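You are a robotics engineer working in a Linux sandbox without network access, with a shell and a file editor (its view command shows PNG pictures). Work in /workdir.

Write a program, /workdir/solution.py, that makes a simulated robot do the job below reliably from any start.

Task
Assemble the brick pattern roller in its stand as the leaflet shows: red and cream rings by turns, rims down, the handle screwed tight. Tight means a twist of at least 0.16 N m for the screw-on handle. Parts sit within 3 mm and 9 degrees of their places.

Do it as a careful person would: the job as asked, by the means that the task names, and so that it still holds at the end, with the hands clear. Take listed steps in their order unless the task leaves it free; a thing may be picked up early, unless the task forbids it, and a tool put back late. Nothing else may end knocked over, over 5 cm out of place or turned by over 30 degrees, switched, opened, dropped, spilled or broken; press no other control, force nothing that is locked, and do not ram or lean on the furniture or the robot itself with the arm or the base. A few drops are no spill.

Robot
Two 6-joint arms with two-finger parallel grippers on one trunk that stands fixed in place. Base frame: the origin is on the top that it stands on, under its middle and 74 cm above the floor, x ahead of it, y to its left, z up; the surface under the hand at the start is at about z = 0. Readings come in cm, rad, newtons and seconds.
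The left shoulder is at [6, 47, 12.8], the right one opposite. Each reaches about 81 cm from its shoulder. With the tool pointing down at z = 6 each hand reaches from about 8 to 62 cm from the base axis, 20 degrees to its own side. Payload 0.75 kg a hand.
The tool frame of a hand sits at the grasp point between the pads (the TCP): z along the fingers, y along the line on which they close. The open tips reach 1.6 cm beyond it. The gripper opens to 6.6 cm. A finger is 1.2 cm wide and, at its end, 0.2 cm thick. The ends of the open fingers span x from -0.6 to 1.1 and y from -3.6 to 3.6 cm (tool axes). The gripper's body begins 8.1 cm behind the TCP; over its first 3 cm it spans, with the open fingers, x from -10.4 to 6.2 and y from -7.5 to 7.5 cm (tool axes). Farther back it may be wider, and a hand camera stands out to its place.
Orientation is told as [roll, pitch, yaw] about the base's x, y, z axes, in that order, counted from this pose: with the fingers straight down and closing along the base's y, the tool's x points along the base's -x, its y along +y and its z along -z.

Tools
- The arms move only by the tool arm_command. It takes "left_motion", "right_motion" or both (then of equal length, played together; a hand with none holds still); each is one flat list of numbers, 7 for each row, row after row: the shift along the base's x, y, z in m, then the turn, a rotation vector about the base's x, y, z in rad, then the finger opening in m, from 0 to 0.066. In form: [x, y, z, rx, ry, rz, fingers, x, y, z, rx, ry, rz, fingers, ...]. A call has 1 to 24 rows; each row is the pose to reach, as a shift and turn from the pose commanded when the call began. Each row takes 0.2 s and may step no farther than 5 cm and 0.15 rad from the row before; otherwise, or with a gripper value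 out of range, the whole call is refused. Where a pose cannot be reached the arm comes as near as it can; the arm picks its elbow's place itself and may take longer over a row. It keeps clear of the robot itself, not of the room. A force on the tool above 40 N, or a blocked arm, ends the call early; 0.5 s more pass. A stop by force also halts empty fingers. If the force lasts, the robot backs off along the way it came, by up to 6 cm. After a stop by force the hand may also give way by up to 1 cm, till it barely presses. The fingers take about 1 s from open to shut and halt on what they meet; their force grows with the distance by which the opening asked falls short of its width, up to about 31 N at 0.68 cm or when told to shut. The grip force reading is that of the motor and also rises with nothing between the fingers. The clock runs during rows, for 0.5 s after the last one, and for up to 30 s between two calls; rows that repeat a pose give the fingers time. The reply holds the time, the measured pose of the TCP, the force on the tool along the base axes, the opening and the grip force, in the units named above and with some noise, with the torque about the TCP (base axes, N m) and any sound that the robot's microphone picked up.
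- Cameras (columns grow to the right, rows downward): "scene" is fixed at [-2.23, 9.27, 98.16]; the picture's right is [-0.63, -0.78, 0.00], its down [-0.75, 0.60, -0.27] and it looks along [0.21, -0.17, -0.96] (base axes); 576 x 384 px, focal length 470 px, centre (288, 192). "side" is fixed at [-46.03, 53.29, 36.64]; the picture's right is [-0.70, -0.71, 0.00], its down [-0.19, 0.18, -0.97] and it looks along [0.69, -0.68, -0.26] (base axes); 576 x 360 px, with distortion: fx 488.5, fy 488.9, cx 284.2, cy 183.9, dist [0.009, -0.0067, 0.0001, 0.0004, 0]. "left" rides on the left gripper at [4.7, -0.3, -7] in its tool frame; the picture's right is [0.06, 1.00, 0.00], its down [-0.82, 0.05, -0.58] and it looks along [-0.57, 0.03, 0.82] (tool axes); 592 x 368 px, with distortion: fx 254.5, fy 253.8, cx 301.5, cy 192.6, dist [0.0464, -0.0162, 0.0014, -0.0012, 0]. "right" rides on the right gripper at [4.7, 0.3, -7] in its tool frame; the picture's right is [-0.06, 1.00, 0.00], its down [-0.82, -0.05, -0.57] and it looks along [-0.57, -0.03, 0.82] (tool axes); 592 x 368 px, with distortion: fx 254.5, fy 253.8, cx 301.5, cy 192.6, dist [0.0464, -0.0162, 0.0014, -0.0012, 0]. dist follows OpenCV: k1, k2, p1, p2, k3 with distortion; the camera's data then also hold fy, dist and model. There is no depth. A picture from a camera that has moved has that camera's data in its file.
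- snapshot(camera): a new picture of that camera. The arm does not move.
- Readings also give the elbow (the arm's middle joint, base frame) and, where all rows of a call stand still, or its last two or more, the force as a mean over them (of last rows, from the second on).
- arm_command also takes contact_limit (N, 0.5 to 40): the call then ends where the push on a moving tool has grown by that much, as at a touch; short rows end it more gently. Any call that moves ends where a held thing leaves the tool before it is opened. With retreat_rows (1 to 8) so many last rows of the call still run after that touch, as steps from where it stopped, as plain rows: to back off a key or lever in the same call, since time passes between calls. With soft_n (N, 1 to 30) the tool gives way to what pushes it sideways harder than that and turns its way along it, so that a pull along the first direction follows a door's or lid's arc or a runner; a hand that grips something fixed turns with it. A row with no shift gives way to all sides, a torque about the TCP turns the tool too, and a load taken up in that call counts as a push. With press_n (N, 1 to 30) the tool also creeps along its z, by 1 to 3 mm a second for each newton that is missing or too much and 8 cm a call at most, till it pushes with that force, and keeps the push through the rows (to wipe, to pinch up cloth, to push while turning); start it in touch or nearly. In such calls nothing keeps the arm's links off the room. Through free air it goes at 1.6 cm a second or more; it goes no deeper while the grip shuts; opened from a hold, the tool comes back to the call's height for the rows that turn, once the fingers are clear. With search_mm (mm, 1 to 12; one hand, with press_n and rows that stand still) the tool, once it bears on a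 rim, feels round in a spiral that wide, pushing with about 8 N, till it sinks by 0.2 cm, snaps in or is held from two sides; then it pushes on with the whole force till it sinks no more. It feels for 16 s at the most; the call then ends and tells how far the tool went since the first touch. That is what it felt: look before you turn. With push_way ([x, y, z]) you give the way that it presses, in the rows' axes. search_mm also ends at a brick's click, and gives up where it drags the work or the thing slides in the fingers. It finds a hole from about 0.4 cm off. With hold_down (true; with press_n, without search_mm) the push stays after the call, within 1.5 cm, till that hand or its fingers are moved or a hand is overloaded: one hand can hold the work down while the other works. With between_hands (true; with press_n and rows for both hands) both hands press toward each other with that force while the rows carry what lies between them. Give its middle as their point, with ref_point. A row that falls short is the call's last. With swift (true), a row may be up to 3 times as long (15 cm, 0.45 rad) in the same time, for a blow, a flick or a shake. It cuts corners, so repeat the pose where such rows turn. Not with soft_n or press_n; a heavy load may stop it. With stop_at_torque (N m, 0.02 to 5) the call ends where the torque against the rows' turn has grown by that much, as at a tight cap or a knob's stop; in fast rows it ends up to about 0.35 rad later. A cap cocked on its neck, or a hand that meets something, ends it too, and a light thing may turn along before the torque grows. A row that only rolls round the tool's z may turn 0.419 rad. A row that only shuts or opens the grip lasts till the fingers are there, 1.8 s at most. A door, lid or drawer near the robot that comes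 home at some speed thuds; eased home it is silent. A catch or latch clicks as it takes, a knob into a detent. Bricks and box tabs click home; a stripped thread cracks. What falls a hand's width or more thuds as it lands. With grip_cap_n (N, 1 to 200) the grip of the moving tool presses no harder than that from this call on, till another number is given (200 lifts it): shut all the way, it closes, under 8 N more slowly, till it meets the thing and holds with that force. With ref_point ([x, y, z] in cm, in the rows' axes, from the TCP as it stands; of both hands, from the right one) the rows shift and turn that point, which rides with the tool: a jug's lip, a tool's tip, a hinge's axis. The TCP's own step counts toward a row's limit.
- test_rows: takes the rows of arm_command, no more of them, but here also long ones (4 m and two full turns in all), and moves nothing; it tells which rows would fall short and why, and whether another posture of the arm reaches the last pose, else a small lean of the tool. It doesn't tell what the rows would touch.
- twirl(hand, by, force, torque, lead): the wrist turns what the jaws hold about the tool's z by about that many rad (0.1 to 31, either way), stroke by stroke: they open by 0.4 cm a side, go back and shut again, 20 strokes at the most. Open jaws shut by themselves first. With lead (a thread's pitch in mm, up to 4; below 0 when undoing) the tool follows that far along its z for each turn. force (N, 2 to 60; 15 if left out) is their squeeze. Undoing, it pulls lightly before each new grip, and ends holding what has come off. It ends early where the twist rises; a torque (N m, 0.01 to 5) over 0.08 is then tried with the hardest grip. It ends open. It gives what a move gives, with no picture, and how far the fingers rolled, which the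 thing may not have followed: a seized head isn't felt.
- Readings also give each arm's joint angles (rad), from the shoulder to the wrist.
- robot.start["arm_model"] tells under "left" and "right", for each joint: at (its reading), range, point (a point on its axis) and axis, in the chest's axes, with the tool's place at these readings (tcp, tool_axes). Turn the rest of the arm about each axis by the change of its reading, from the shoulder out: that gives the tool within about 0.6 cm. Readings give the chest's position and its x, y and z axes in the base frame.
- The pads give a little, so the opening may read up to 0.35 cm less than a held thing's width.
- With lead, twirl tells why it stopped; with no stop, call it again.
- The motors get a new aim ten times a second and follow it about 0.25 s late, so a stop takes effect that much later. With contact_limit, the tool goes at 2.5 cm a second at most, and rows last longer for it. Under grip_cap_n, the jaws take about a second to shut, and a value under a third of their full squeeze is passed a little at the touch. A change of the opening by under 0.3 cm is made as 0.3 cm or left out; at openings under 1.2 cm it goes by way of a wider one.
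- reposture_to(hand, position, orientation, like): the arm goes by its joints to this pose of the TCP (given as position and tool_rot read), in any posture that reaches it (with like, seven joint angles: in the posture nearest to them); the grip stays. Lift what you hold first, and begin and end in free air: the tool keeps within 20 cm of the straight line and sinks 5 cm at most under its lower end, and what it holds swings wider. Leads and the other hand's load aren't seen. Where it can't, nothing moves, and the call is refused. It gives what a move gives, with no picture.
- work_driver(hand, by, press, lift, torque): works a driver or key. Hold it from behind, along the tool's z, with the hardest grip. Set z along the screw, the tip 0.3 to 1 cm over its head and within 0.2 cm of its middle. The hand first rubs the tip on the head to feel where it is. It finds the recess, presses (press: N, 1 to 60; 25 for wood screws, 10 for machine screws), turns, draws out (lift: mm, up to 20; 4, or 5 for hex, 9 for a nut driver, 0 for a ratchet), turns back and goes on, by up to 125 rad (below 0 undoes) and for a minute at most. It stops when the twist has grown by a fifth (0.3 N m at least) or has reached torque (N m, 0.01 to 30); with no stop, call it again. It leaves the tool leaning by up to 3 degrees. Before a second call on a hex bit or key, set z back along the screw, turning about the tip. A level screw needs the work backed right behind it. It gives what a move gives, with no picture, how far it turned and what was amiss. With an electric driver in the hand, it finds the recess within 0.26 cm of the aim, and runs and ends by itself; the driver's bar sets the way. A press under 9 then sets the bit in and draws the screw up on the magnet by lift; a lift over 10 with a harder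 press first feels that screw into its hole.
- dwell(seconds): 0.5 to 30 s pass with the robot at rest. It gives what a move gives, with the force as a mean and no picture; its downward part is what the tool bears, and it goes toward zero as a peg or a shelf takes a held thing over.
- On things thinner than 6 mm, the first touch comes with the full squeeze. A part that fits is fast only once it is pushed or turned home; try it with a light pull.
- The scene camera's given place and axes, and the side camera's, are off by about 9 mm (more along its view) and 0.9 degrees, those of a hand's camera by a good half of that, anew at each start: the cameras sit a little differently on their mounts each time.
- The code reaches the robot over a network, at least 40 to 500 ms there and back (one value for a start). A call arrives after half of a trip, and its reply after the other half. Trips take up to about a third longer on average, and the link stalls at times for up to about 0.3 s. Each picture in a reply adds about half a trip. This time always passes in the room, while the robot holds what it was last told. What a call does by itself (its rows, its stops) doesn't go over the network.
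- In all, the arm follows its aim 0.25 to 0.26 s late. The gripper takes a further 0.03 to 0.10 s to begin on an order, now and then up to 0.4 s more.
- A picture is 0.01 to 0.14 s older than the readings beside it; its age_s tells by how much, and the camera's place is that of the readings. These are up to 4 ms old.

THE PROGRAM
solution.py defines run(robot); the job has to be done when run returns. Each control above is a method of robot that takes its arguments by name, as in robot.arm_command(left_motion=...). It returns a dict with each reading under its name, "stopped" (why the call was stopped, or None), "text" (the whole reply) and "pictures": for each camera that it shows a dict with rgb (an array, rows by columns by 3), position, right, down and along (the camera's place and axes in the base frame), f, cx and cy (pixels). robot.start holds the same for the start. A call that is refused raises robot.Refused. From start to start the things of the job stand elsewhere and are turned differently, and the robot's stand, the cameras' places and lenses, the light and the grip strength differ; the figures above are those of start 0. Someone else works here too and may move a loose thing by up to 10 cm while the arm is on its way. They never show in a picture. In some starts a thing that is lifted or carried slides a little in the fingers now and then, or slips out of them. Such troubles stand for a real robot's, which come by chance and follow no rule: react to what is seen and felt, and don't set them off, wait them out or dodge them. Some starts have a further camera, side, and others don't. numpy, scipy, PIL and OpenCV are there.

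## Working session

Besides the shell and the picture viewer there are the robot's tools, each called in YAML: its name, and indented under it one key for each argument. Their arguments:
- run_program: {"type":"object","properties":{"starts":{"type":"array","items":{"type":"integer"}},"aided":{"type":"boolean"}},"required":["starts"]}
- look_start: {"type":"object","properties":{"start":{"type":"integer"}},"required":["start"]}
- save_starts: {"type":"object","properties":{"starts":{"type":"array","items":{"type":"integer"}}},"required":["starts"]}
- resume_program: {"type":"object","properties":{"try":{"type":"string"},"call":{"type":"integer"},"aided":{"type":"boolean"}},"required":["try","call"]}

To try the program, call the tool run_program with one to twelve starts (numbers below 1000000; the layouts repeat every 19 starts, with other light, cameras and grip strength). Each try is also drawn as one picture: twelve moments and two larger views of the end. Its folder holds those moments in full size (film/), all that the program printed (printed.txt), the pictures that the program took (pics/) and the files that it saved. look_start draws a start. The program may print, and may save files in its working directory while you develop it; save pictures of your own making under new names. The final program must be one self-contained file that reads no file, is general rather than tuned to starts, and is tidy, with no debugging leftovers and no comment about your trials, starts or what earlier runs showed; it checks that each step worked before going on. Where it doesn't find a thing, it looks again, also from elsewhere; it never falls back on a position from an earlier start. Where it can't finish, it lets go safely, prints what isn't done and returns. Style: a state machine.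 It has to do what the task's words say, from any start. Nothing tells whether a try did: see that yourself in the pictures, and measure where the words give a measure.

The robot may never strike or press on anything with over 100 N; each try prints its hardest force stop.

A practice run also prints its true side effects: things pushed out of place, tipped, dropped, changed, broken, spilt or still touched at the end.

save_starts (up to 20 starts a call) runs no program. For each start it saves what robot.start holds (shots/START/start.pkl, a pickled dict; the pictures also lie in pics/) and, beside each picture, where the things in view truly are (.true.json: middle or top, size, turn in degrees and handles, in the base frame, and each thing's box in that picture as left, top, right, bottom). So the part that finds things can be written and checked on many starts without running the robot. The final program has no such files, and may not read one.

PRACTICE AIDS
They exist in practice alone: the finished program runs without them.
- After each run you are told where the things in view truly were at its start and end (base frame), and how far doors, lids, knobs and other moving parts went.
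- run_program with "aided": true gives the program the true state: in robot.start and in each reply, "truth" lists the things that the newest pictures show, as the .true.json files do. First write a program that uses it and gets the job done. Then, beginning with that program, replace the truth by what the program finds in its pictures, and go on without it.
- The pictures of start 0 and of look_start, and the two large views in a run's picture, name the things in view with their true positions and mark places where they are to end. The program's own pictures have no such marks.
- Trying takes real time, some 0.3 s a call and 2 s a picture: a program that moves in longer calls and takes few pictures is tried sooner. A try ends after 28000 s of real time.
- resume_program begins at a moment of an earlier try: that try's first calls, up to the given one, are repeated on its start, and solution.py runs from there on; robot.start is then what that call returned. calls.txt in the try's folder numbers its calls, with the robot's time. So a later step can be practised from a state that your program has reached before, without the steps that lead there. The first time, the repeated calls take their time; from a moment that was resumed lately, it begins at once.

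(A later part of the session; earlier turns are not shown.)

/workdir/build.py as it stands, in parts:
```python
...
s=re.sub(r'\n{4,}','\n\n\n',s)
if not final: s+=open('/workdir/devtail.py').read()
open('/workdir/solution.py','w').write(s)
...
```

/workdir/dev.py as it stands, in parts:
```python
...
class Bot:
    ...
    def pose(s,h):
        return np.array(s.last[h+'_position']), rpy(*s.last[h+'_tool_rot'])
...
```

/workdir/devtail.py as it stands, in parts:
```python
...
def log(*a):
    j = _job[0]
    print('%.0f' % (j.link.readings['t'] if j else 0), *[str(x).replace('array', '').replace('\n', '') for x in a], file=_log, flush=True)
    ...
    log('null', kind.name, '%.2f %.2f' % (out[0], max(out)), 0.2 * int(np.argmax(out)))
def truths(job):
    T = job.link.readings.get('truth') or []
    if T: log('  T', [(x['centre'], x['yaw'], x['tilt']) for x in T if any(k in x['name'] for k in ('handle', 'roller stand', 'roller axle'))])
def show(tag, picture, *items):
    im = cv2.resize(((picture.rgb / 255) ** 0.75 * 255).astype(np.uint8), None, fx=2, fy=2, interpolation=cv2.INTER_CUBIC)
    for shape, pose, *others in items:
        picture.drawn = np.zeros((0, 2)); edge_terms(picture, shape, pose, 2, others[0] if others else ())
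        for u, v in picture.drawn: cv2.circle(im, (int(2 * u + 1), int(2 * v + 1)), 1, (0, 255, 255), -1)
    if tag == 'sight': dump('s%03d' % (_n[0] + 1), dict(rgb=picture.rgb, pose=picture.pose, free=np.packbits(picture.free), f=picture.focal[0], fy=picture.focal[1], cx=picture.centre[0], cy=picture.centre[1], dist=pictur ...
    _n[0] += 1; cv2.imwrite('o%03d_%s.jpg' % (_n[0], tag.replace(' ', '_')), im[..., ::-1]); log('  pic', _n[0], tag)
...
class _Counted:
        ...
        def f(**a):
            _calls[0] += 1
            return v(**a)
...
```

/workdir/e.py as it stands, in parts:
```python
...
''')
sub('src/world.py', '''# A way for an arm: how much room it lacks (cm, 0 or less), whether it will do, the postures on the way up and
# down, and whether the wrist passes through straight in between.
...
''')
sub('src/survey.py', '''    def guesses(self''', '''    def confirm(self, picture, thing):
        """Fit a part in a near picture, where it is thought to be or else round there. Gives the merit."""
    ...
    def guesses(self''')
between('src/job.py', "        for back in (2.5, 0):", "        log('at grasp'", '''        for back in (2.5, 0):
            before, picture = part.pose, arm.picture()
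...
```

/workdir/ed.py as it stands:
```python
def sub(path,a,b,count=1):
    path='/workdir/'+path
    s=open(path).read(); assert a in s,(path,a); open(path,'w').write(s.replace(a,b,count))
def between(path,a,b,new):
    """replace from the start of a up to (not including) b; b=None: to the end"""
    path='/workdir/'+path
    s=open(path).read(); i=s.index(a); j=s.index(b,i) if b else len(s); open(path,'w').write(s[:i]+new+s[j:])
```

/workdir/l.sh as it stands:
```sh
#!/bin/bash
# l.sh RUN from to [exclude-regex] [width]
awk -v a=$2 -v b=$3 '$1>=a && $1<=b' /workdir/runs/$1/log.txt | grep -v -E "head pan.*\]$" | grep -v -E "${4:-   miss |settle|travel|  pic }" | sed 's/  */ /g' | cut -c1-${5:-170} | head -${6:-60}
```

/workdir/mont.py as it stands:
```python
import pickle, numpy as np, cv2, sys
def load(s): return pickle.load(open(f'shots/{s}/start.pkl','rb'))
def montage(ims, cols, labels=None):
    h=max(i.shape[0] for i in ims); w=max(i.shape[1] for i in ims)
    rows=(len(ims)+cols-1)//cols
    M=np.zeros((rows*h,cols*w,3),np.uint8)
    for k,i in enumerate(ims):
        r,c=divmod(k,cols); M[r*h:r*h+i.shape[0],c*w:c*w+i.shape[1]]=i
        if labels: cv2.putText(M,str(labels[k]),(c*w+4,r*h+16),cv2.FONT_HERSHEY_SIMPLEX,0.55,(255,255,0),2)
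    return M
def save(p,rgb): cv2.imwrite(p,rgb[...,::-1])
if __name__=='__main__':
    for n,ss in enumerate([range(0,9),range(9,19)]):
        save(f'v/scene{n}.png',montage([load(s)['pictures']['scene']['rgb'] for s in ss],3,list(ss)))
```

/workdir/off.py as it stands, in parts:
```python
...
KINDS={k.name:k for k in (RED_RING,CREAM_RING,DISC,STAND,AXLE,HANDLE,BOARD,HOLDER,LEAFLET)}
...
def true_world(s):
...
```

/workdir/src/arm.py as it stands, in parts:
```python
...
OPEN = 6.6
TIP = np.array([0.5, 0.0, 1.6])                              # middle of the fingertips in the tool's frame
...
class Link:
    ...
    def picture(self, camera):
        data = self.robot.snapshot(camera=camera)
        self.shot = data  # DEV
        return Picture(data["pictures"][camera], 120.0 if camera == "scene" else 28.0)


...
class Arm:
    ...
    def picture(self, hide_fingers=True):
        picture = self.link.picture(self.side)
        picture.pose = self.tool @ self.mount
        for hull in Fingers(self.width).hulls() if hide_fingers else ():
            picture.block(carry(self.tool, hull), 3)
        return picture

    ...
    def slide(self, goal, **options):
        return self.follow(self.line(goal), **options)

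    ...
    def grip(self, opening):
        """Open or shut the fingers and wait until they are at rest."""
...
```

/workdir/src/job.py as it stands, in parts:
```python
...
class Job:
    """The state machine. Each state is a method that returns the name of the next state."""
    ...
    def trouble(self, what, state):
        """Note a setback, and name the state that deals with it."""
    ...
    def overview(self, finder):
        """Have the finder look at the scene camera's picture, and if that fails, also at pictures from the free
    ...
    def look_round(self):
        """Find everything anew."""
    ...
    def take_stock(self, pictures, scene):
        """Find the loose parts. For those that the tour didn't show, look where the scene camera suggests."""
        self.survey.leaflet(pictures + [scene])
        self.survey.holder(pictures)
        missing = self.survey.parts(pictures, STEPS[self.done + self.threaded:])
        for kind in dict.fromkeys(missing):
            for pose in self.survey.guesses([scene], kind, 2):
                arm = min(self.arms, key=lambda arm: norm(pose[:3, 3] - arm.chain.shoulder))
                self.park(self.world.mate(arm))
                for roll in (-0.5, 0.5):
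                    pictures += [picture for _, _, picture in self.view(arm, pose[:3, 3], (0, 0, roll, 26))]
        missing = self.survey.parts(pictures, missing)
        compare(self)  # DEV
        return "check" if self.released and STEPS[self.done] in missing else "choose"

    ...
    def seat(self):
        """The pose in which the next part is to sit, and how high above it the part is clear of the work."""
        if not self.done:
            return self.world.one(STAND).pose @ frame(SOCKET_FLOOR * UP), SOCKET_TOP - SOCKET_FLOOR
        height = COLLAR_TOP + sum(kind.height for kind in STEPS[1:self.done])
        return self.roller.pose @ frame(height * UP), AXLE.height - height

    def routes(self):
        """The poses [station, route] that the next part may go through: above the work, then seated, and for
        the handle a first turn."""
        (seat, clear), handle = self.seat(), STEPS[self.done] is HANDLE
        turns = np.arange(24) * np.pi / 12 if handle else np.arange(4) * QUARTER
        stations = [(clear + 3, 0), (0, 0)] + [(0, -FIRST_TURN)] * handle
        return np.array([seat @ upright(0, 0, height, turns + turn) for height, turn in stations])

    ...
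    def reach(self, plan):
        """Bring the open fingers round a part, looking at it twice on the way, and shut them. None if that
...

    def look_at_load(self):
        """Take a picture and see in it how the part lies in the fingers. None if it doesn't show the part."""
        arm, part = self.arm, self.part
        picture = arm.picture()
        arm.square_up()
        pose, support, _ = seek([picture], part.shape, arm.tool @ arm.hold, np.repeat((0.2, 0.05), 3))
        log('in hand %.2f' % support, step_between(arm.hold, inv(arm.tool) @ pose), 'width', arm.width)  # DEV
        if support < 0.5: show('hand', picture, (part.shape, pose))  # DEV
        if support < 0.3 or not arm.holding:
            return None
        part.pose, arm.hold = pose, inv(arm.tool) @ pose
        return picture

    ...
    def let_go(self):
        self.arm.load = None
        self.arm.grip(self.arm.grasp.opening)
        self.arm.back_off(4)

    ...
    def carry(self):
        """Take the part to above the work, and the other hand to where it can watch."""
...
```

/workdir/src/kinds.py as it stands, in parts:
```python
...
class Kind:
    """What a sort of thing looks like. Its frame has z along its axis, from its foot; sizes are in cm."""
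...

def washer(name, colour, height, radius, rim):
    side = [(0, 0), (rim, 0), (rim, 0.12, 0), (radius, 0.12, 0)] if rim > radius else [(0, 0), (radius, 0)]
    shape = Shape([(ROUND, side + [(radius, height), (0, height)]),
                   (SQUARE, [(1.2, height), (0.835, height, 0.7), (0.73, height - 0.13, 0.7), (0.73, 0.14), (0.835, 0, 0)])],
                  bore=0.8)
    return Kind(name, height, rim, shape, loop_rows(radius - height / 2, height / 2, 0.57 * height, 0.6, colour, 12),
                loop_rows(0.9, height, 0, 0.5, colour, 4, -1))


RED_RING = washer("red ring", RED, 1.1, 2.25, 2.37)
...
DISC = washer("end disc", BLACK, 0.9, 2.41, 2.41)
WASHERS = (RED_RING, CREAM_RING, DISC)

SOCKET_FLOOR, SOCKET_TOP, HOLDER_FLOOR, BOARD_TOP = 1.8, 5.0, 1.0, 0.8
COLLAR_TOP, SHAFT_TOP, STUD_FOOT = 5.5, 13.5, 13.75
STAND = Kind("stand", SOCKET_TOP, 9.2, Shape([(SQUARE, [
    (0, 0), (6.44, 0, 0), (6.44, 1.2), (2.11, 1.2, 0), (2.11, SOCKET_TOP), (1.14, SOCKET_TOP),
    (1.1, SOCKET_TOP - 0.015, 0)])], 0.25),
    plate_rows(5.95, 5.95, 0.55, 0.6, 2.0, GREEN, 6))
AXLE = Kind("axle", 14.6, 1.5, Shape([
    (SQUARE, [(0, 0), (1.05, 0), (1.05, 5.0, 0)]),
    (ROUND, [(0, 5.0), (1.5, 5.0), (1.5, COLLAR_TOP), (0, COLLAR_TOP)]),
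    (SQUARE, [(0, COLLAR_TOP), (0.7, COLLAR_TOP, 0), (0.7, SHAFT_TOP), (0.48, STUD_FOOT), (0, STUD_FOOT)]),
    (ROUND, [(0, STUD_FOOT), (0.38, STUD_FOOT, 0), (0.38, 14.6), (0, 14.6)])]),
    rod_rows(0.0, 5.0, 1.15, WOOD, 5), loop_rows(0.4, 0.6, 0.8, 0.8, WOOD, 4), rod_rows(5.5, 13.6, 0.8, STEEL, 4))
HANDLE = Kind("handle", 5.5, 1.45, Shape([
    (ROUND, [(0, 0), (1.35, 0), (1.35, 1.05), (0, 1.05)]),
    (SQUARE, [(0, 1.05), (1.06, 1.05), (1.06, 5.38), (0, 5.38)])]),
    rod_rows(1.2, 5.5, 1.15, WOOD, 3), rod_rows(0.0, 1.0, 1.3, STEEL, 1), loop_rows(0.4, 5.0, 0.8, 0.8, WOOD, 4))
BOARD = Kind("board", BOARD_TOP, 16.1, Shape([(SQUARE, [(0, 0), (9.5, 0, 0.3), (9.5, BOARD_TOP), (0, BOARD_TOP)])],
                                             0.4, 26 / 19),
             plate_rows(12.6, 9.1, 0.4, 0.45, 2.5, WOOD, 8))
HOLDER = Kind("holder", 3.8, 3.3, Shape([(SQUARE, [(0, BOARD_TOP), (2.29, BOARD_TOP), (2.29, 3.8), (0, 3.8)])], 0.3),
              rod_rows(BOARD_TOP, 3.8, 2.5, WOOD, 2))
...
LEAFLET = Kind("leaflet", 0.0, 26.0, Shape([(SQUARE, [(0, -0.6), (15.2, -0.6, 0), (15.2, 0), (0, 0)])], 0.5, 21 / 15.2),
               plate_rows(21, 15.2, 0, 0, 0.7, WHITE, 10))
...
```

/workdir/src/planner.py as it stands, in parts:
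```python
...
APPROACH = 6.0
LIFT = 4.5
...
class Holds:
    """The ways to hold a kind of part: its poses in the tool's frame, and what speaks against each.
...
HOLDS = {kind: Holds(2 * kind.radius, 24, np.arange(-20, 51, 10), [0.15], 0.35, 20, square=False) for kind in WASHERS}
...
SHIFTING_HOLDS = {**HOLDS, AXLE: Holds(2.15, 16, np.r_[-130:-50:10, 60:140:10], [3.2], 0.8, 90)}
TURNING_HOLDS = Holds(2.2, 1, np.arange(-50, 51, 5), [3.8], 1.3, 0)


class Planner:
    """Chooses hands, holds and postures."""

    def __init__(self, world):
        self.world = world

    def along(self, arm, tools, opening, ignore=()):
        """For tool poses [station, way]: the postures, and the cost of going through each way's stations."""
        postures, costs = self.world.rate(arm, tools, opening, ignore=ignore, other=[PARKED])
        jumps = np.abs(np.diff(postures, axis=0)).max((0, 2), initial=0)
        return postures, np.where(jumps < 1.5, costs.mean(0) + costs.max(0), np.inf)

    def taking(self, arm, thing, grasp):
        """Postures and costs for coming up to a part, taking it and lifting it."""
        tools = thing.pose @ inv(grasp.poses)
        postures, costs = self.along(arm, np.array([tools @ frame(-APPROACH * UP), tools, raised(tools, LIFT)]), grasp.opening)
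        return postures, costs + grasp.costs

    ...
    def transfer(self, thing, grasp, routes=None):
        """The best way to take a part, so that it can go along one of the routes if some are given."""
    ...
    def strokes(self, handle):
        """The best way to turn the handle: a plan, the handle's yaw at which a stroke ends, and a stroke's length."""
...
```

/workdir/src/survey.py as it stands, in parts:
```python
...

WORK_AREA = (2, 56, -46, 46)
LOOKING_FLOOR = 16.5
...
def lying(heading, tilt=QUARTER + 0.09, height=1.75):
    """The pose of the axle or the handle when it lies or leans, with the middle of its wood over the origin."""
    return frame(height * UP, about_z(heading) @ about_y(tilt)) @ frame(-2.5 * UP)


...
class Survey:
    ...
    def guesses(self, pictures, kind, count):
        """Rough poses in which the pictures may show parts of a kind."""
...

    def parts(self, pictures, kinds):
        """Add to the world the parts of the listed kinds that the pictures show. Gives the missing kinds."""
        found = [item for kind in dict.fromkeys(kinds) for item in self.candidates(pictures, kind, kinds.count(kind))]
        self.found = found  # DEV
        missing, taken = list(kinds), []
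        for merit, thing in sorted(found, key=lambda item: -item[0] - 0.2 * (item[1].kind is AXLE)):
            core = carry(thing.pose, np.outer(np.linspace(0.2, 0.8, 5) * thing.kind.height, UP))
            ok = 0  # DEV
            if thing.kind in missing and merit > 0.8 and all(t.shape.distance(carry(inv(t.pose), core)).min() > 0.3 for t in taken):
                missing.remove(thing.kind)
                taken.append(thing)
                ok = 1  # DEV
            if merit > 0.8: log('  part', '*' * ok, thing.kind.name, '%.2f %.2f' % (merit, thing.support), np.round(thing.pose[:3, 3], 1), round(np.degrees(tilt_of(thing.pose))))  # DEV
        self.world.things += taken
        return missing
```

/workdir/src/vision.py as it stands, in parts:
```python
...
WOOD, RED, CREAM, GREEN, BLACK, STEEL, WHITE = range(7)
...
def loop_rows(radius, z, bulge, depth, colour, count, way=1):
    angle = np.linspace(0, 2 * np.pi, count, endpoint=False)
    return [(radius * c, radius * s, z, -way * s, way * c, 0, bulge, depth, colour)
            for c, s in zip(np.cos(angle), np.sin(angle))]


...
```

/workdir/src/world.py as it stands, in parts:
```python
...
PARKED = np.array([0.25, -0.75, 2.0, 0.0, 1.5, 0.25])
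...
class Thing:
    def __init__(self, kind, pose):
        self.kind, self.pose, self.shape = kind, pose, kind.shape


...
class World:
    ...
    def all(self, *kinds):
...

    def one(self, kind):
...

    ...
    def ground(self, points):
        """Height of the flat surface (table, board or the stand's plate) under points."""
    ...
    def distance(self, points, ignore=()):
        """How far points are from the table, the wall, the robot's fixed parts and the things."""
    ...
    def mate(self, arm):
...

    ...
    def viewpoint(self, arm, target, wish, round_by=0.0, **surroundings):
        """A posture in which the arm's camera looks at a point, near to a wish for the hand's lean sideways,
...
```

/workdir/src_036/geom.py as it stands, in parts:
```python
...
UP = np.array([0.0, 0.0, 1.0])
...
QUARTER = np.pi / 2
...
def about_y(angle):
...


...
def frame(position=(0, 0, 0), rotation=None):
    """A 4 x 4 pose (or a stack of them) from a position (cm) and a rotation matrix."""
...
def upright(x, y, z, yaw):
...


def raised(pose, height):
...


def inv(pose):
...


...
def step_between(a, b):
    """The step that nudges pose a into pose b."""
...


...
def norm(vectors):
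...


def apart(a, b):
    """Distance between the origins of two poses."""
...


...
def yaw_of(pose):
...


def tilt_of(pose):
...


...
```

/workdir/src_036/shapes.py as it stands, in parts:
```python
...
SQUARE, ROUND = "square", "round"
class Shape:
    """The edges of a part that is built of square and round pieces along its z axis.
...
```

```bash
cd /workdir && python s.py 037 | cut -c1-200; grep -E 'STATE|TROUBLE|plan|look |gripped|part \*' runs/037_start2005/log.txt | awk '$1>380 && $1<640' | cut -c1-150 | head -50
```

```text
== 037_start2000 1156 real time 1242 cpu 74 mem 236
   164 the axle did not go on -> carry
   206 the axle did not go on -> carry
   244 the axle did not go on -> carry
   1140 stroke 0.90 turns 5.67 True twist 0.338 rise 0.295 [ 0.10 139
   low: look [1.37, 1.37, 1.38] hand [0.65, 0.68, 0.69] check [0.89, 1.17, 1.19] work [0.0, 0.0, 0.0] borne [0.55, 0.62, 0.65]
== 037_start2001 1354 real time 1348 cpu 113 mem 301
   268 the axle did not go on -> carry
   840 the handle did not take the thread -> carry
   1338 stroke 0.27 turns 5.66 True twist 0.323 rise 0.287 [-0.16 140
   low: look [1.1, 1.17, 1.2] hand [0.57, 0.57, 0.59] check [1.0, 1.03, 1.09] work [0.0, 0.0, 0.0] borne [0.34, 0.55, 0.56]
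== 037_start2002 902 real time 1035 cpu 69 mem 236
   407   stopped in row 11 (left hand): the held thing left the tool; the commanded pose is now the measured one
   410 the red ring slipped out of the fingers -> check
   886 stroke 2.16 turns 5.67 True twist 0.394 rise 0.350 [-0.026 140
   low: look [1.05, 1.08, 1.15] hand [0.61, 0.61, 0.61] check [0.98, 0.99, 1.06] work [0.51, 0.51, 0.55] borne [0.55, 0.58, 0.61]
== 037_start2003 1165 real time 1203 cpu 78 mem 246
   126 the axle lay awkwardly -> set_down
   191 the axle is not to be seen in its socket -> carry
   1148 stroke 1.16 turns 5.66 True twist 0.343 rise 0.301 [ 0.23 139
   low: look [1.26, 1.29, 1.35] hand [0.64, 0.67, 0.68] check [0.57, 0.64, 0.8] work [0.0, 0.0, 0.0] borne [0.62, 0.7, 0.71]
== 037_start2004 1149 real time 1194 cpu 71 mem 238
   1129 stroke 2.01 turns 5.66 True twist 0.340 rise 0.300 [-0.08 142
   low: look [1.08, 1.12, 1.14] hand [0.65, 0.67, 0.68] check [1.13, 1.19, 1.21] work [0.59, 0.61, 0.61] borne [0.3, 0.56, 0.62]
== 037_start2005 1249 real time 1190 cpu 202 mem 244
   301 the red ring is not as it was seen -> look_round
   471 the red ring is not as it was seen -> look_round
   537 no red ring is within sight and reach -> look_round
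   617 no red ring is within sight and reach -> look_round
   703 no red ring is within sight and reach -> look_round
   778 no red ring is within sight and reach -> look_round
   860 no red ring is within sight and reach -> look_round
   938 no red ring is within sight and reach -> look_round
   1014 no red ring is within sight and reach -> look_round
   1082 no red ring is within sight and reach -> look_round
   1165 no red ring is within sight and reach -> look_round
   1249 no red ring is within sight and reach -> look_round
   low: look [0.11, 0.41, 1.25] hand [0.74, 0.75, 0.75] check [1.13, 1.25, 1.27] work [0.67, 0.68, 0.7] borne [0.7, 0.73, 0.75]
== 037_start2006 862 real time 1010 cpu 75 mem 236
   103 the axle lay awkwardly -> set_down
   847 stroke 1.01 turns 5.67 True twist 0.342 rise 0.299 [ 0.03  141
   low: look [1.31, 1.32, 1.33] hand [0.67, 0.68, 0.69] check [1.16, 1.18, 1.26] work [0.0, 0.0, 0.66] borne [0.6, 0.6, 0.62]
== 037_start2007 1019 real time 1111 cpu 70 mem 236
   1003 stroke 1.68 turns 5.67 True twist 0.417 rise 0.371 [ 0.03 139
   low: look [1.22, 1.24, 1.29] hand [0.65, 0.66, 0.68] check [0.6, 0.78, 1.16] work [0.0, 0.36, 0.57] borne [0.31, 0.64, 0.66]
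== 037_start2008 1122 real time 1188 cpu 82 mem 238
   117 the axle lay awkwardly -> set_down
   190 the axle did not go on -> carry
   232 the axle did not go on -> carry
   1106 stroke 2.06 turns 5.66 True twist 0.364 rise 0.319 [-0.00 141
   low: look [1.23, 1.3, 1.3] hand [0.61, 0.64, 0.65] check [0.45, 1.05, 1.11] work [0.0, 0.0, 0.2] borne [0.5, 0.5, 0.51]
== 037_start2009 867 real time 1011 cpu 68 mem 236
   853 stroke 0.85 turns 5.67 True twist 0.360 rise 0.359 [ 0.068 141
   low: look [1.18, 1.23, 1.27] hand [0.71, 0.71, 0.72] check [1.1, 1.12, 1.21] work [0.59, 0.61, 0.65] borne [0.61, 0.63, 0.64]
388 look red ring 1.32 0.73 [ 0.453 -0.051  0.16  -0.02   0.043 -0.008]
390 look red ring 1.34 0.75 [-0.086 -0.012 -0.045 -0.005  0.003 -0.001]
394 gripped 4.44
395 STATE carry call 248 done 4
403 STATE insert call 250 done 4
411 STATE lower call 260 done 4
420 STATE check call 269 done 4
420 STATE choose call 270 done 5
420 STATE pick call 270 done 5
420 plan cream ring 5.7 left lean 20 [19.341 17.068  0.73 ] [ 1.019  0.213  1.821  0.171  1.373 -2.697]
428 look cream ring 1.42 0.70 [ 0.327 -0.17   0.138  0.047  0.017 -0.   ]
430 look cream ring 1.43 0.76 [-0.014 -0.006 -0.112 -0.013 -0.001 -0.011]
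434 gripped 4.43
436 STATE carry call 280 done 5
445 STATE insert call 282 done 5
455 STATE lower call 294 done 5
463 STATE check call 302 done 5
463 STATE choose call 303 done 6
463 STATE pick call 303 done 6
463 plan red ring 5.4 left lean 20 [19.288 26.197  0.736] [ 0.713 -0.205  2.328  0.315  1.102 -1.865]
470 look red ring 0.11 0.08 [-0.097 -0.262  0.078  0.017 -0.009  0.119]
471 TROUBLE the red ring is not as it was seen -> look_round
471 STATE look_round call 307 done 6
537   part * end disc 1.48 0.72 [ 10.8 -14.2   0.7] 2
537   part * cream ring 1.36 0.62 [29.6 21.3  0.8] 5
537   part * handle 1.11 0.60 [ 11.  -23.3   0.7] 5
537 STATE choose call 348 done 6
537 TROUBLE no red ring is within sight and reach -> look_round
537 STATE look_round call 348 done 6
617   part * end disc 1.46 0.70 [ 10.9 -14.3   0.8] 2
617   part * cream ring 1.32 0.58 [29.5 21.4  1.1] 1
617   part * handle 1.07 0.59 [ 10.6 -23.3   0.8] 2
617 STATE choose call 388 done 6
617 TROUBLE no red ring is within sight and reach -> look_round
617 STATE look_round call 388 done 6
```

View /workdir/runs/037_start2005/film.png

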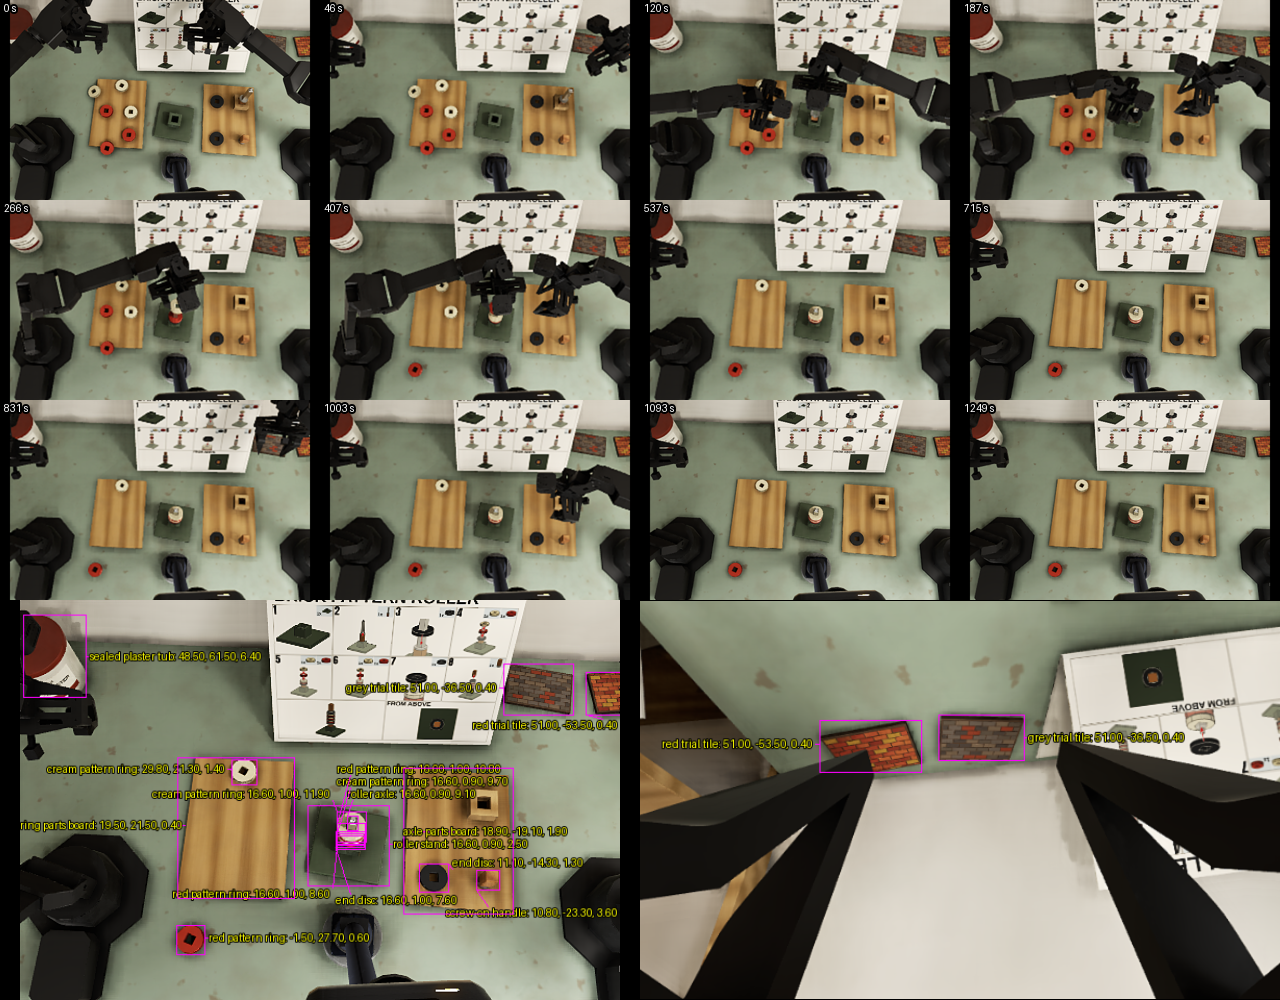

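```bash
cd /workdir && export OMP_NUM_THREADS=1 && grep -E 'part \*|TROUBLE' runs/037_start2005/log.txt | awk '$1>290 && $1<400' | cut -c1-100; cat > t18.py <<'E'
from off import *
import job
s=int(sys.argv[1]); kind=KINDS[sys.argv[2]]; mode=sys.argv[3] if len(sys.argv)>3 else ''
arms,W=true_world(s); j=job.Job.__new__(job.Job); j.world=W; j.threaded=False; pl=Planner(W)
j.done={AXLE:0,RED_RING:2,HANDLE:9}[kind]
W.things=[t for t in W.things if t.kind in (STAND,BOARD,HOLDER,LEAFLET)]
if j.done: j.roller=Thing(AXLE,W.one(STAND).pose@frame(1.8*UP)); W.things.append(j.roller)
ys=np.arange(42,-45,-4); print(kind.name,mode,'stand',W.one(STAND).pose[:2,3]); print('   '+''.join('%4d'%y for y in ys))
for x in (-6,-4,-2,0,2,4,6,9,12,50,55,60) if kind is not AXLE else (14,20,26,32,38,44,50,56):
    row=''
    for y in ys:
        p=upright(x,y,0,0.3); p[2,3]=W.ground(p[None,:3,3])[0]
        if mode: p=p@lying(float(mode))
        core=carry(p,np.outer(np.linspace(0,kind.height,5),UP))+(0,0,3.5*(not mode)+1.2)
        if W.distance(core,tuple(W.all(BOARD))).min()<kind.radius: row+='   .'; continue
        t=Thing(kind,p); W.things.append(t)
        c=pl.transfer(t,HOLDS[kind],j.routes()).cost
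        sh=pl.transfer(t,SHIFTING_HOLDS[kind]).cost if c>12 else 0
        arm=min(arms,key=lambda a:norm(p[:3,3]-a.chain.shoulder)); o=W.mate(arm)
        v=W.viewpoint(arm,p[:3,3],(0,0,0.5,26),floor=LOOKING_FLOOR,other=[PARKED]) is not None
        W.things.remove(t)
        row+='%4s'%(('' if v else '?')+('%d'%c if c<12 else 's' if np.isfinite(sh) else 'X'))
    print('%3d'%x+row,flush=True)
E
(python t18.py 10 'red ring' > v/a.txt 2>&1 & python t18.py 3 handle > v/b.txt 2>&1; wait); cat v/a.txt v/b.txt
```

```text
301 TROUBLE the red ring is not as it was seen -> look_round
368   part * end disc 1.53 0.75 [ 10.9 -14.3   0.7] 2
368   part * cream ring 1.35 0.60 [29.8 21.3  0.7] 6
368   part * cream ring 1.33 0.59 [19.3 17.1  0.7] 3
368   part * red ring 1.32 0.62 [19.3 26.2  0.8] 4
368   part * handle 1.04 0.54 [ 10.9 -23.1   0.7] 4
368   part * red ring 1.12 0.62 [19.3 26.2  0.7] 4
red ring  stand [16.6  0.9]
     42  38  34  30  26  22  18  14  10   6   2  -2  -6 -10 -14 -18 -22 -26 -30 -34 -38 -42
 -6   X   X   X   X   X   X   X   X   X   X   .   .   X   X   X   X   X   X   X   X   X   X
 -4   X   X   X   9   9   s   X   X   X   .   .   .   .   X   X   X  11   8   8   X   X   X
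 -2   .   X   X   7   8   8  10   s   X   .   .   .   .   X   s   9   8   8   7   X   X   .
  0   .   X   X   6   6   7   8   9  11   .   .   .   .  10   8   8   7   6   6   X   X   .
  2   .   .   X   6   5   6   6   7   8   .   .   .   .   8   7   6   6   6   6   X   .   .
  4   .   .   X   5   5   6   6   6   7   .   .   .   .   6   7   6   6   5   5   X   .   .
  6   .   .   X   5   X   X   X   6   6   8   .   .   8   6   X   X   4   3   6   X   .   .
  9   .   .   8   4   4   5   5   4  11   X   X   X   X   4   5   5   5   4   9   8   .   .
 12   .   X   7   4   4   4   4   4   8   5   X   X   s   4   5   5   5   4   6   7   X   .
 50   5   5   5   5   5   5   9   X   X   X   X   X   X   X   X   X   X   7   5   4   4   5
 55   .   .   .   .   .   .   .   .   .   .   X   X   X   X   X   X   X   s  10   8   6   6
 60   .   .   .   .   .   .   .   .   .   .   .   .   .   .   .   .   .   .   .   .   .   .
handle  stand [14.4  3.8]
     42  38  34  30  26  22  18  14  10   6   2  -2  -6 -10 -14 -18 -22 -26 -30 -34 -38 -42
 -6   X   X   X   X   9   X   X   X   X   X   .   .   X   X   X   X   X   X   X   X   X   X
 -4   X   X   X   X   7   8  10   X   X   X   .   .   X   X   X   X   X  11   8   X   X   X
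 -2   X   X   X   X   6   7   7   8  11   .   .   .   .   X   X  11   8   7   7   X   X   X
  0   .   X   X   X   6   6   6   7   8   .   .   .   .   X   9   8   7   6   6   9   X   .
  2   .   X   X   X   5   6   6   6   7   .   .   .   .   X   7   7   6   6   6   8   X   .
  4   .   .   X   8   5   5   5   6   8   X   .   .   X   8   7   6   6   6   6   7   .   .
  6   .   .   X   6   4   4   5   5   9   X   .   .   X   6   6   6   6   6   6   7   .   .
  9   .   8   9   5   4   4   4   4   7   X   X   9   8   6   6   6   6   6   6   6   X   .
 12   .   7   5   4   4   4   4   4   6   .   .   7   7   6   6   6   6   6   6   6   8   .
 50   .   .   .   .   .   .   .   .   .   .   .   .   .   .   .   .   .   .   .   .   .   X
 55   .   .   .   .   .   .   .   .   .   .   .   .   .   .   .   .   .   .   .   .   .   .
 60   .   .   .   .   .   .   .   .   .   .   .   .   .   .   .   .   .   .   .   .   .   .
```

```bash
cd /workdir && ./l.sh 037_start2002 385 416 'miss|settle|pic|misfits' 150 40; ./l.sh 037_start2001 815 885 'miss|settle|pic|misfits|travel|work' 150 40
```

```text
390 look red ring 1.28 0.63 [-0.071 -0.465 0.267 0.002 -0.016 0.016]
392 look red ring 1.31 0.65 [-0.028 -0.054 0.091 -0.037 0.009 -0.029]
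394 at grasp [ 0.097 -0.037 -0.084 0.001 -0. -0.001]
396 gripped 4.45
398 in hand 0.74 [-0.013 0.097 -0.131 0.002 -0.001 -0.006] width 4.45
398 STATE carry call 272 done 6
398 route 0.7050694632055192
398 travel left height 20 margin 0.00 True [ 1.18 0.147 1.47 0.096 1.194 -0.287]
407 TEXT arm_command stopped in row 11 (left hand): the held thing left the tool; the commanded pose is now the measured one
410 TROUBLE the red ring slipped out of the fingers -> check
410 STATE check call 276 done 6
410 travel right height 0 margin 0.00 True [ 1.266 -0.297 1.998 -0.007 0.741 0.011]
414 work 0.65 [-0.181 -0.187 0.144 0.003 -0.002 0.004]
414 check red ring 0.65 1.32 1.32 [ 0.011 0.007 -0.025] tilt 2.5
414 null cream ring 0.45 0.45 0.0
414 STATE choose call 278 done 7
414 plan cream ring 5.4 left lean 20 [25.072 19.063 0.776] [ 0.874 0.248 1.765 0.129 1.396 -2.857]
414 travel right height 0 margin 0.00 True [ 0.25 -0.75 2. 0. 1.5 0.25]
824 sight 0.62 0.60 [-0.173 -0.05 -0.258 -0.002 0.001 0.007] [0.462 0.402 0.25 0.022 0.022 0.039]
824 fused [-0.112 0.038 -0.15 -0.002 -0.002 0.002] 0.07 offset [-0.094 0.048 1.653 -0.007 -0.004 -0.003]
826 STATE start_thread call 454 done 9
828 lower 0.9 [ 0.147 -0.007 0.867 0.003 -0.003 0.006] [1.3, 1.8, 4.8]
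829 lower 0.1 [ 0.069 0.166 0.723 0.019 -0.002 0.005] [4.4, 7.6, 16.6]
834 pull 0.69 -0.02 [0.58 0.577 0.552 0.497 0.404] [0.1, 0.7, -6.5]
840 TROUBLE the handle did not take the thread -> carry
840 STATE carry call 463 done 9
840 route 0.7001073019784259
853 STATE insert call 467 done 9
853 in hand 0.57 [-0.078 -0.022 -0.025 -0.009 0.027 0.028] width 2.08
853 sight 0.70 0.59 [-0.043 -0.008 0.053 -0.004 0.007 0.022] [0.141 0.058 0.2 0.014 0.015 0.026]
853 sight 0.60 0.59 [ 0.003 -0.015 0.352 0.002 0.014 -0.01 ] [0.25 0.401 0.266 0.023 0.021 0.038]
853 fused [ 0.069 -0.053 0.25 0.002 0.005 0.006] 0.07 offset [ 0.004 -0.104 3.961 -0.01 0.031 0.04 ]
864 in hand 0.59 [0.054 0.002 0.148 0.015 0.062 0.002] width 2.08
864 sight 0.68 0.58 [-0.129 0.064 -0.231 -0.014 -0.022 0.009] [0.123 0.055 0.2 0.014 0.015 0.029]
864 sight 0.56 0.55 [-0.153 0.005 -0.309 0.006 0.002 0.009] [0.284 0.381 0.282 0.022 0.021 0.037]
864 fused [-0.138 0.048 -0.233 -0.012 -0.034 0.018] 0.06 offset [-0.052 0.211 2.224 0.003 0.025 -0.012]
867 STATE start_thread call 479 done 9
869 lower 0.9 [ 0.047 0.019 0.784 -0.001 -0.002 -0.001] [1.7, 3.6, 7.3]
870 lower 0.1 [-0.307 0.06 0.701 0.013 0.008 -0.006] [2.9, 4.3, 15.6]
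876 pull 0.42 0.21 [0.563 0.574 0.576 0.574 0.572] [1.4, 0.0, -10.0]
877 turned [-0.226 -0.224 0.778 0.007 0.017 0.001] [1.3, 4.6, 10.1]
881 STATE check call 489 done 9
883 check handle 0.59 1.26 0.94 [ 0.018 -0.006 0.638] tilt 1.7
883 STATE take_handle call 491 done 9
883 plan handle 4.2 right lean 5 [17.576 -5.481 16.015] [1.241 0.318 1.035 0.08 1.829 1.105]
```

```bash
cd /workdir && export OMP_NUM_THREADS=1 && ls runs | grep -E '_start28' ; grep -h -o 'stand.\{0,80\}' runs/006_start28/*.txt | head -3; cat > t19.py <<'E'
from off import *
import job
s=int(sys.argv[1])
arms,W0=true_world(s); st=W0.one(STAND).pose
print('layout',s,'stand',st[:2,3],'boards',[b.pose[:2,3] for b in W0.all(BOARD)],'leaflet',W0.one(LEAFLET).pose[:2,3])
ys=st[1,3]+np.arange(-8,9,4)
for x in np.r_[11.5,13,st[0,3]+np.arange(0,11,3.3)] if st[0,3]<20 else st[0,3]+np.arange(-6,11,4):
    row=[]
    for y in ys:
        arms,W=true_world(s); j=job.Job.__new__(job.Job); j.world=W; j.threaded=False; pl=Planner(W); j.done=0
        W.one(STAND).pose=upright(x,y,0,yaw_of(st)); out=[]
        for n,kind in ((0,AXLE),(1,DISC),(2,RED_RING),(9,HANDLE)):
            j.done=n
            p=min([pl.transfer(p,HOLDS[kind],j.routes()) for p in W.all(kind) if p is not getattr(j,'roller',None)],key=lambda p:p.cost)
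            out.append('%.0f'%p.cost if np.isfinite(p.cost) else 'X')
            if kind is AXLE: p.part.pose=j.seat()[0]; j.roller=p.part
            if kind is HANDLE: p.part.pose=j.seat()[0]; c=pl.strokes(p.part)[0].cost; out.append('%.0f'%c if np.isfinite(c) else 'X')
        row.append('%14s'%'/'.join(out))
    print('%.1f'%x,*row,flush=True)
E
(python t19.py 3 > v/a.txt 2>&1 & python t19.py 9 > v/b.txt 2>&1; wait); cat v/a.txt v/b.txt
```

```text
006_start28
layout 3 stand [14.4  3.8] boards [array([14.5, 21.5]), array([ 14.5, -18.5])] leaflet [38.299  2.533]
11.5      6/6/5/6/8     6/6/5/6/10      6/6/5/7/7      9/6/4/X/6      9/5/4/X/6
13.0      6/6/5/5/6      6/6/5/6/8      7/6/4/6/6      9/5/4/8/6      9/5/4/X/5
14.4      5/5/5/5/5      6/6/4/5/7      7/5/4/6/5      9/5/4/7/5      9/5/4/X/4
17.7      5/4/4/5/4      5/5/4/5/5      6/5/4/5/4      7/5/3/7/3      9/5/3/9/2
21.0      4/4/4/5/2      5/4/3/5/3      5/4/3/5/2      5/5/3/6/2      6/5/3/9/1
24.3      4/4/3/5/1      4/4/3/5/3      4/4/3/5/1      5/5/3/5/1      5/5/3/7/1
layout 9 stand [27.1 -4. ] boards [array([29.5, 16.5]), array([ 29.5, -23.5])] leaflet [56.5 -3. ]
21.1      4/4/5/3/1      4/4/5/3/2      4/4/4/3/2      5/4/4/3/3      5/5/4/4/2
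25.1      4/4/5/3/1      4/4/4/3/1      4/4/4/3/1      4/4/4/3/4      4/4/4/4/1
29.1      4/4/5/3/1      4/4/4/3/1      4/4/4/3/2      4/4/4/3/4      4/4/4/4/2
33.1      5/4/5/3/1      4/4/4/3/1      4/4/4/3/3      4/4/4/3/5      5/4/4/4/4
37.1      5/4/5/3/1      4/4/5/3/3      4/4/4/3/4      4/4/4/4/6      5/4/4/4/4
```

```bash
cd /workdir && export OMP_NUM_THREADS=1 && python - <<'E'
from ed import *
sub('src/survey.py',"WORK_AREA = (2, 56, -46, 46)","WORK_AREA = (-7, 58, -46, 46)")
sub('src/survey.py',"""        missing, taken = list(kinds), []
""","""        missing = list(kinds)
""")
between('src/survey.py',"            core = carry(thing.pose, np.outer(np.linspace(0.2","        return missing","""            ok = 0  # DEV
            if thing.kind in missing and merit > 0.8 and self.vacant(thing):
                missing.remove(thing.kind)
                self.world.things.append(thing)
                ok = 1  # DEV
            if merit > 0.7: log('  part', '*' * ok, thing.kind.name, '%.2f %.2f' % (merit, thing.support), np.round(thing.pose[:3, 3], 1), round(np.degrees(tilt_of(thing.pose))))  # DEV
""")
sub('src/survey.py',"""    def parts(self""",'''    def vacant(self, thing):
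        """Whether no known part is where a thing is."""
        core = carry(thing.pose, np.outer(np.linspace(0.2, 0.8, 5) * thing.kind.height, UP))
        return all(t.shape.distance(carry(inv(t.pose), core)).min() > 0.3 for t in self.world.all(AXLE, HANDLE, *WASHERS))

    def parts(self''')
sub('src/job.py',"""            for pose in self.survey.guesses([scene], kind, 2):
""","""            for pose in self.survey.guesses([scene], kind, 2 + len(self.setbacks) // 2):
                if not self.survey.vacant(Thing(kind, pose)):
                    continue
""")
E
grep -n "pic .* pick" runs/037_start2002/log.txt | head -12 | tr '\n' ' '; python - <<'E'
import cv2,glob,numpy as np
from mont import *
fs=sorted(glob.glob('runs/037_start2002/pics/*_left.png'))+sorted(glob.glob('runs/037_start2002/pics/*_right.png'))
print([f.split('/')[-1][:-4] for f in fs][10:32])
E
```

```text
72:102   pic 1 pick 76:104   pic 2 pick 158:148   pic 9 pick 162:150   pic 10 pick 242:196   pic 16 pick 246:198   pic 17 pick 320:244   pic 23 pick 324:245   pic 24 pick 408:299   pic 30 pick 412:301   pic 31 pick 485:341   pic 37 pick 489:343   pic 38 pick ['071_left', '081_left', '096_left', '099_left', '116_left', '123_left', '141_left', '145_left', '147_left', '153_left', '156_left', '162_left', '183_left', '185_left', '190_left', '195_left', '202_left', '227_left', '230_left', '235_left', '238_left', '246_left']
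```

```bash
cd /workdir && python - <<'E'
import cv2,glob,numpy as np
from mont import *
ims=[]
for r,ns in (('037_start2002',['141','145','147','183','185','190']),):
    for n in ns:
        im=cv2.imread(f'runs/{r}/pics/{n}_left.png')[...,::-1]
        ims.append(cv2.resize(im[60:260,200:400],None,fx=2.2,fy=2.2,interpolation=cv2.INTER_CUBIC))
save('v/m.png',montage(ims,3))
E
```

```text
(no output)
```

View /workdir/v/m.png

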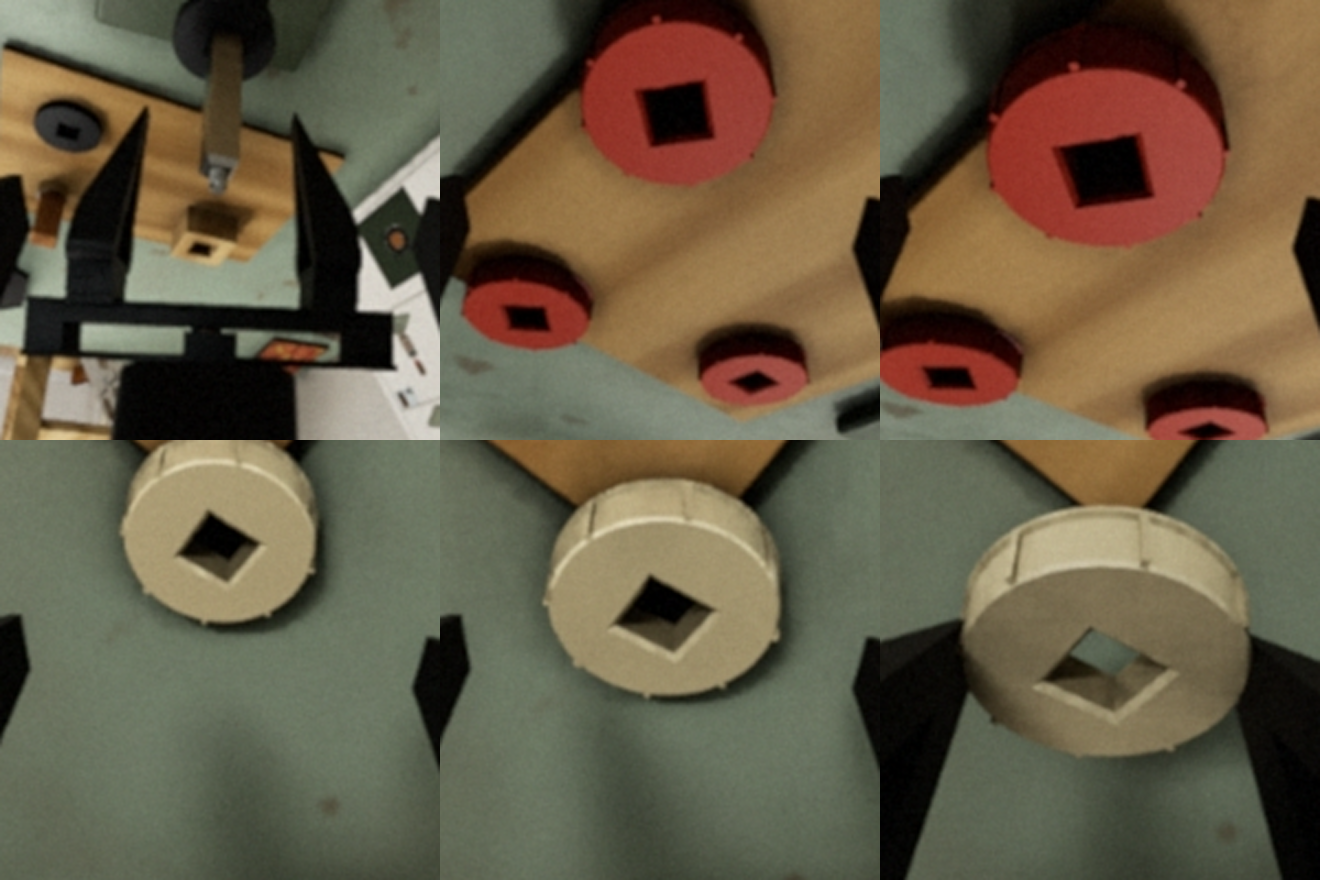

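```bash
cd /workdir && export OMP_NUM_THREADS=1 && python - <<'E'
from ed import *
between('src/kinds.py','def washer(','SOCKET_FLOOR,','''def washer(name, colour, side):
    """A flat round part with a square hole, from the profile of its side."""
    radius, height = side[-1]
    shape = Shape([(ROUND, [(0, 0)] + side + [(0, height)]),
                   (SQUARE, [(1.2, height), (0.835, height, 0.7), (0.73, height - 0.13, 0.7), (0.73, 0.14), (0.835, 0, 0)])],
                  bore=0.8)
    return Kind(name, height, max(side)[0], shape, loop_rows(radius - height / 2, height / 2, 0.57 * height, 0.6, colour, 12),
                loop_rows(0.9, height, 0, 0.5, colour, 4, -1))


RIM_DOWN = [(2.37, 0), (2.37, 0.12, 0), (2.25, 0.12, 0), (2.25, 1.1)]
RED_RING = washer("red ring", RED, RIM_DOWN)
CREAM_RING = washer("cream ring", CREAM, RIM_DOWN)
DISC = washer("end disc", BLACK, [(2.41, 0), (2.41, 0.9)])
WASHERS = (RED_RING, CREAM_RING, DISC)
RIM_UP = washer("ring", RED, [(2.25, 0), (2.25, 0.98, 0), (2.37, 0.98, 0), (2.37, 1.1)]).shape

''')
sub('src/world.py',"self.kind, self.pose, self.shape = kind, pose, kind.shape","self.kind, self.pose, self.shape = kind, pose, kind.shape")
sub('src/planner.py',"""TURNING_HOLDS =""","""TIPPING_HOLDS = Holds(2 * RED_RING.radius, 24, [45, 50], [0.15], 0.35, 50, square=False)
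TURNING_HOLDS =""")
sub('src/planner.py','''class Planner:''','''def tipping(ring, holds):
    """The tool's poses for turning a ring over where it lies: lifted, with the ring on its edge, back round it for
    a new hold, and with the ring tipped on."""
    level, pivot = upright(*ring.pose[:3, 3], yaw_of(ring.pose)) @ inv(holds), frame(TIP - 0.2 * UP)
    return [raised(level, height) @ pivot @ frame(rotation=about_y(angle)) @ inv(pivot) @ frame(deeper * UP)
            for height, angle, deeper in ((3.0, 0, 0), (1.8, QUARTER, 0), (1.8, 0, 0.6), (2.0, 1.2, 0.6))]


class Planner:''')
sub('src/planner.py','''        """Postures and costs for coming up to a part, taking it and lifting it."""
        tools = thing.pose @ inv(grasp.poses)
        postures, costs = self.along(arm, np.array([tools @ frame(-APPROACH * UP), tools, raised(tools, LIFT)]), grasp.opening)
''','''        """Postures and costs for coming up to a part, taking it, and lifting it or turning it over."""
        tools = thing.pose @ inv(grasp.poses)
        after = tipping(thing, grasp.poses) if grasp is TIPPING_HOLDS else [raised(tools, LIFT)]
        ignore = (thing,) * (grasp is TIPPING_HOLDS)
        postures, costs = self.along(arm, np.array([tools @ frame(-APPROACH * UP), tools] + after), grasp.opening, ignore)
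''')
sub('src/planner.py',"np.where(jumps < 1.5,","np.where(jumps < 1.8,")
sub('src/job.py','''    def look_at_load(self):''','''    def turn_over(self):
        """Turn a ring rim down: stand it on its edge, take it anew from the other side, and tip it on."""
        failure = self.reach(self.plan)
        if failure:
            return failure
        for tool, opening in zip(tipping(self.part, self.arm.hold), (0, OPEN, 0, OPEN)):
            self.arm.slide(tool, free=False)
            self.arm.grip(opening)
            log('tipping', self.arm.width, step_between(tool, self.arm.tool)); show('tip', self.arm.picture()); truths(self, 'ring')  # DEV
        self.let_go()
        return self.trouble("the %s lay rim up" % self.part.kind.name, "look_round")

    def look_at_load(self):''')
s=open('devtail.py').read()
s=s.replace("def truths(job):","def truths(job, *keys):").replace("for k in ('handle', 'roller stand', 'roller axle'))","for k in keys or ('handle', 'roller stand', 'roller axle'))").replace("T = job.link.readings.get('truth') or []","T = (job.link.shot if keys else job.link.readings).get('truth') or []")
open('devtail.py','w').write(s)
E
cat > patch.py <<'E'
ring=job.world.all(RED_RING)
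plans=[job.planner.transfer(r,TIPPING_HOLDS) for r in ring]
log('tipping plans',[p.cost for p in plans])
job.plan=min(plans,key=lambda p:p.cost)
job.turn_over()
job.look_round()
for n in range(2):
  for r in job.world.all(RED_RING):
    if apart(r.pose,job.plan.part.pose)<4:
        plan=job.planner.transfer(r,TIPPING_HOLDS if n else HOLDS[RED_RING]); job.plan=plan
        if n: job.turn_over()
        else:
            job.reach(plan); job.arm.slide(raised(job.arm.tool,3)); show('hand',job.arm.picture()); job.arm.slide(raised(job.arm.tool,-3)); job.let_go()
job.overview(lambda p:True)
E
python build.py; grep STATE runs/037_start2002/log.txt | sed -n 9,16p
```

```text
2001 lines
141 STATE pick call 83 done 1
156 STATE carry call 93 done 1
163 STATE insert call 95 done 1
174 STATE lower call 107 done 1
185 STATE check call 118 done 1
186 STATE choose call 120 done 2
186 STATE pick call 120 done 2
204 STATE carry call 130 done 2
```

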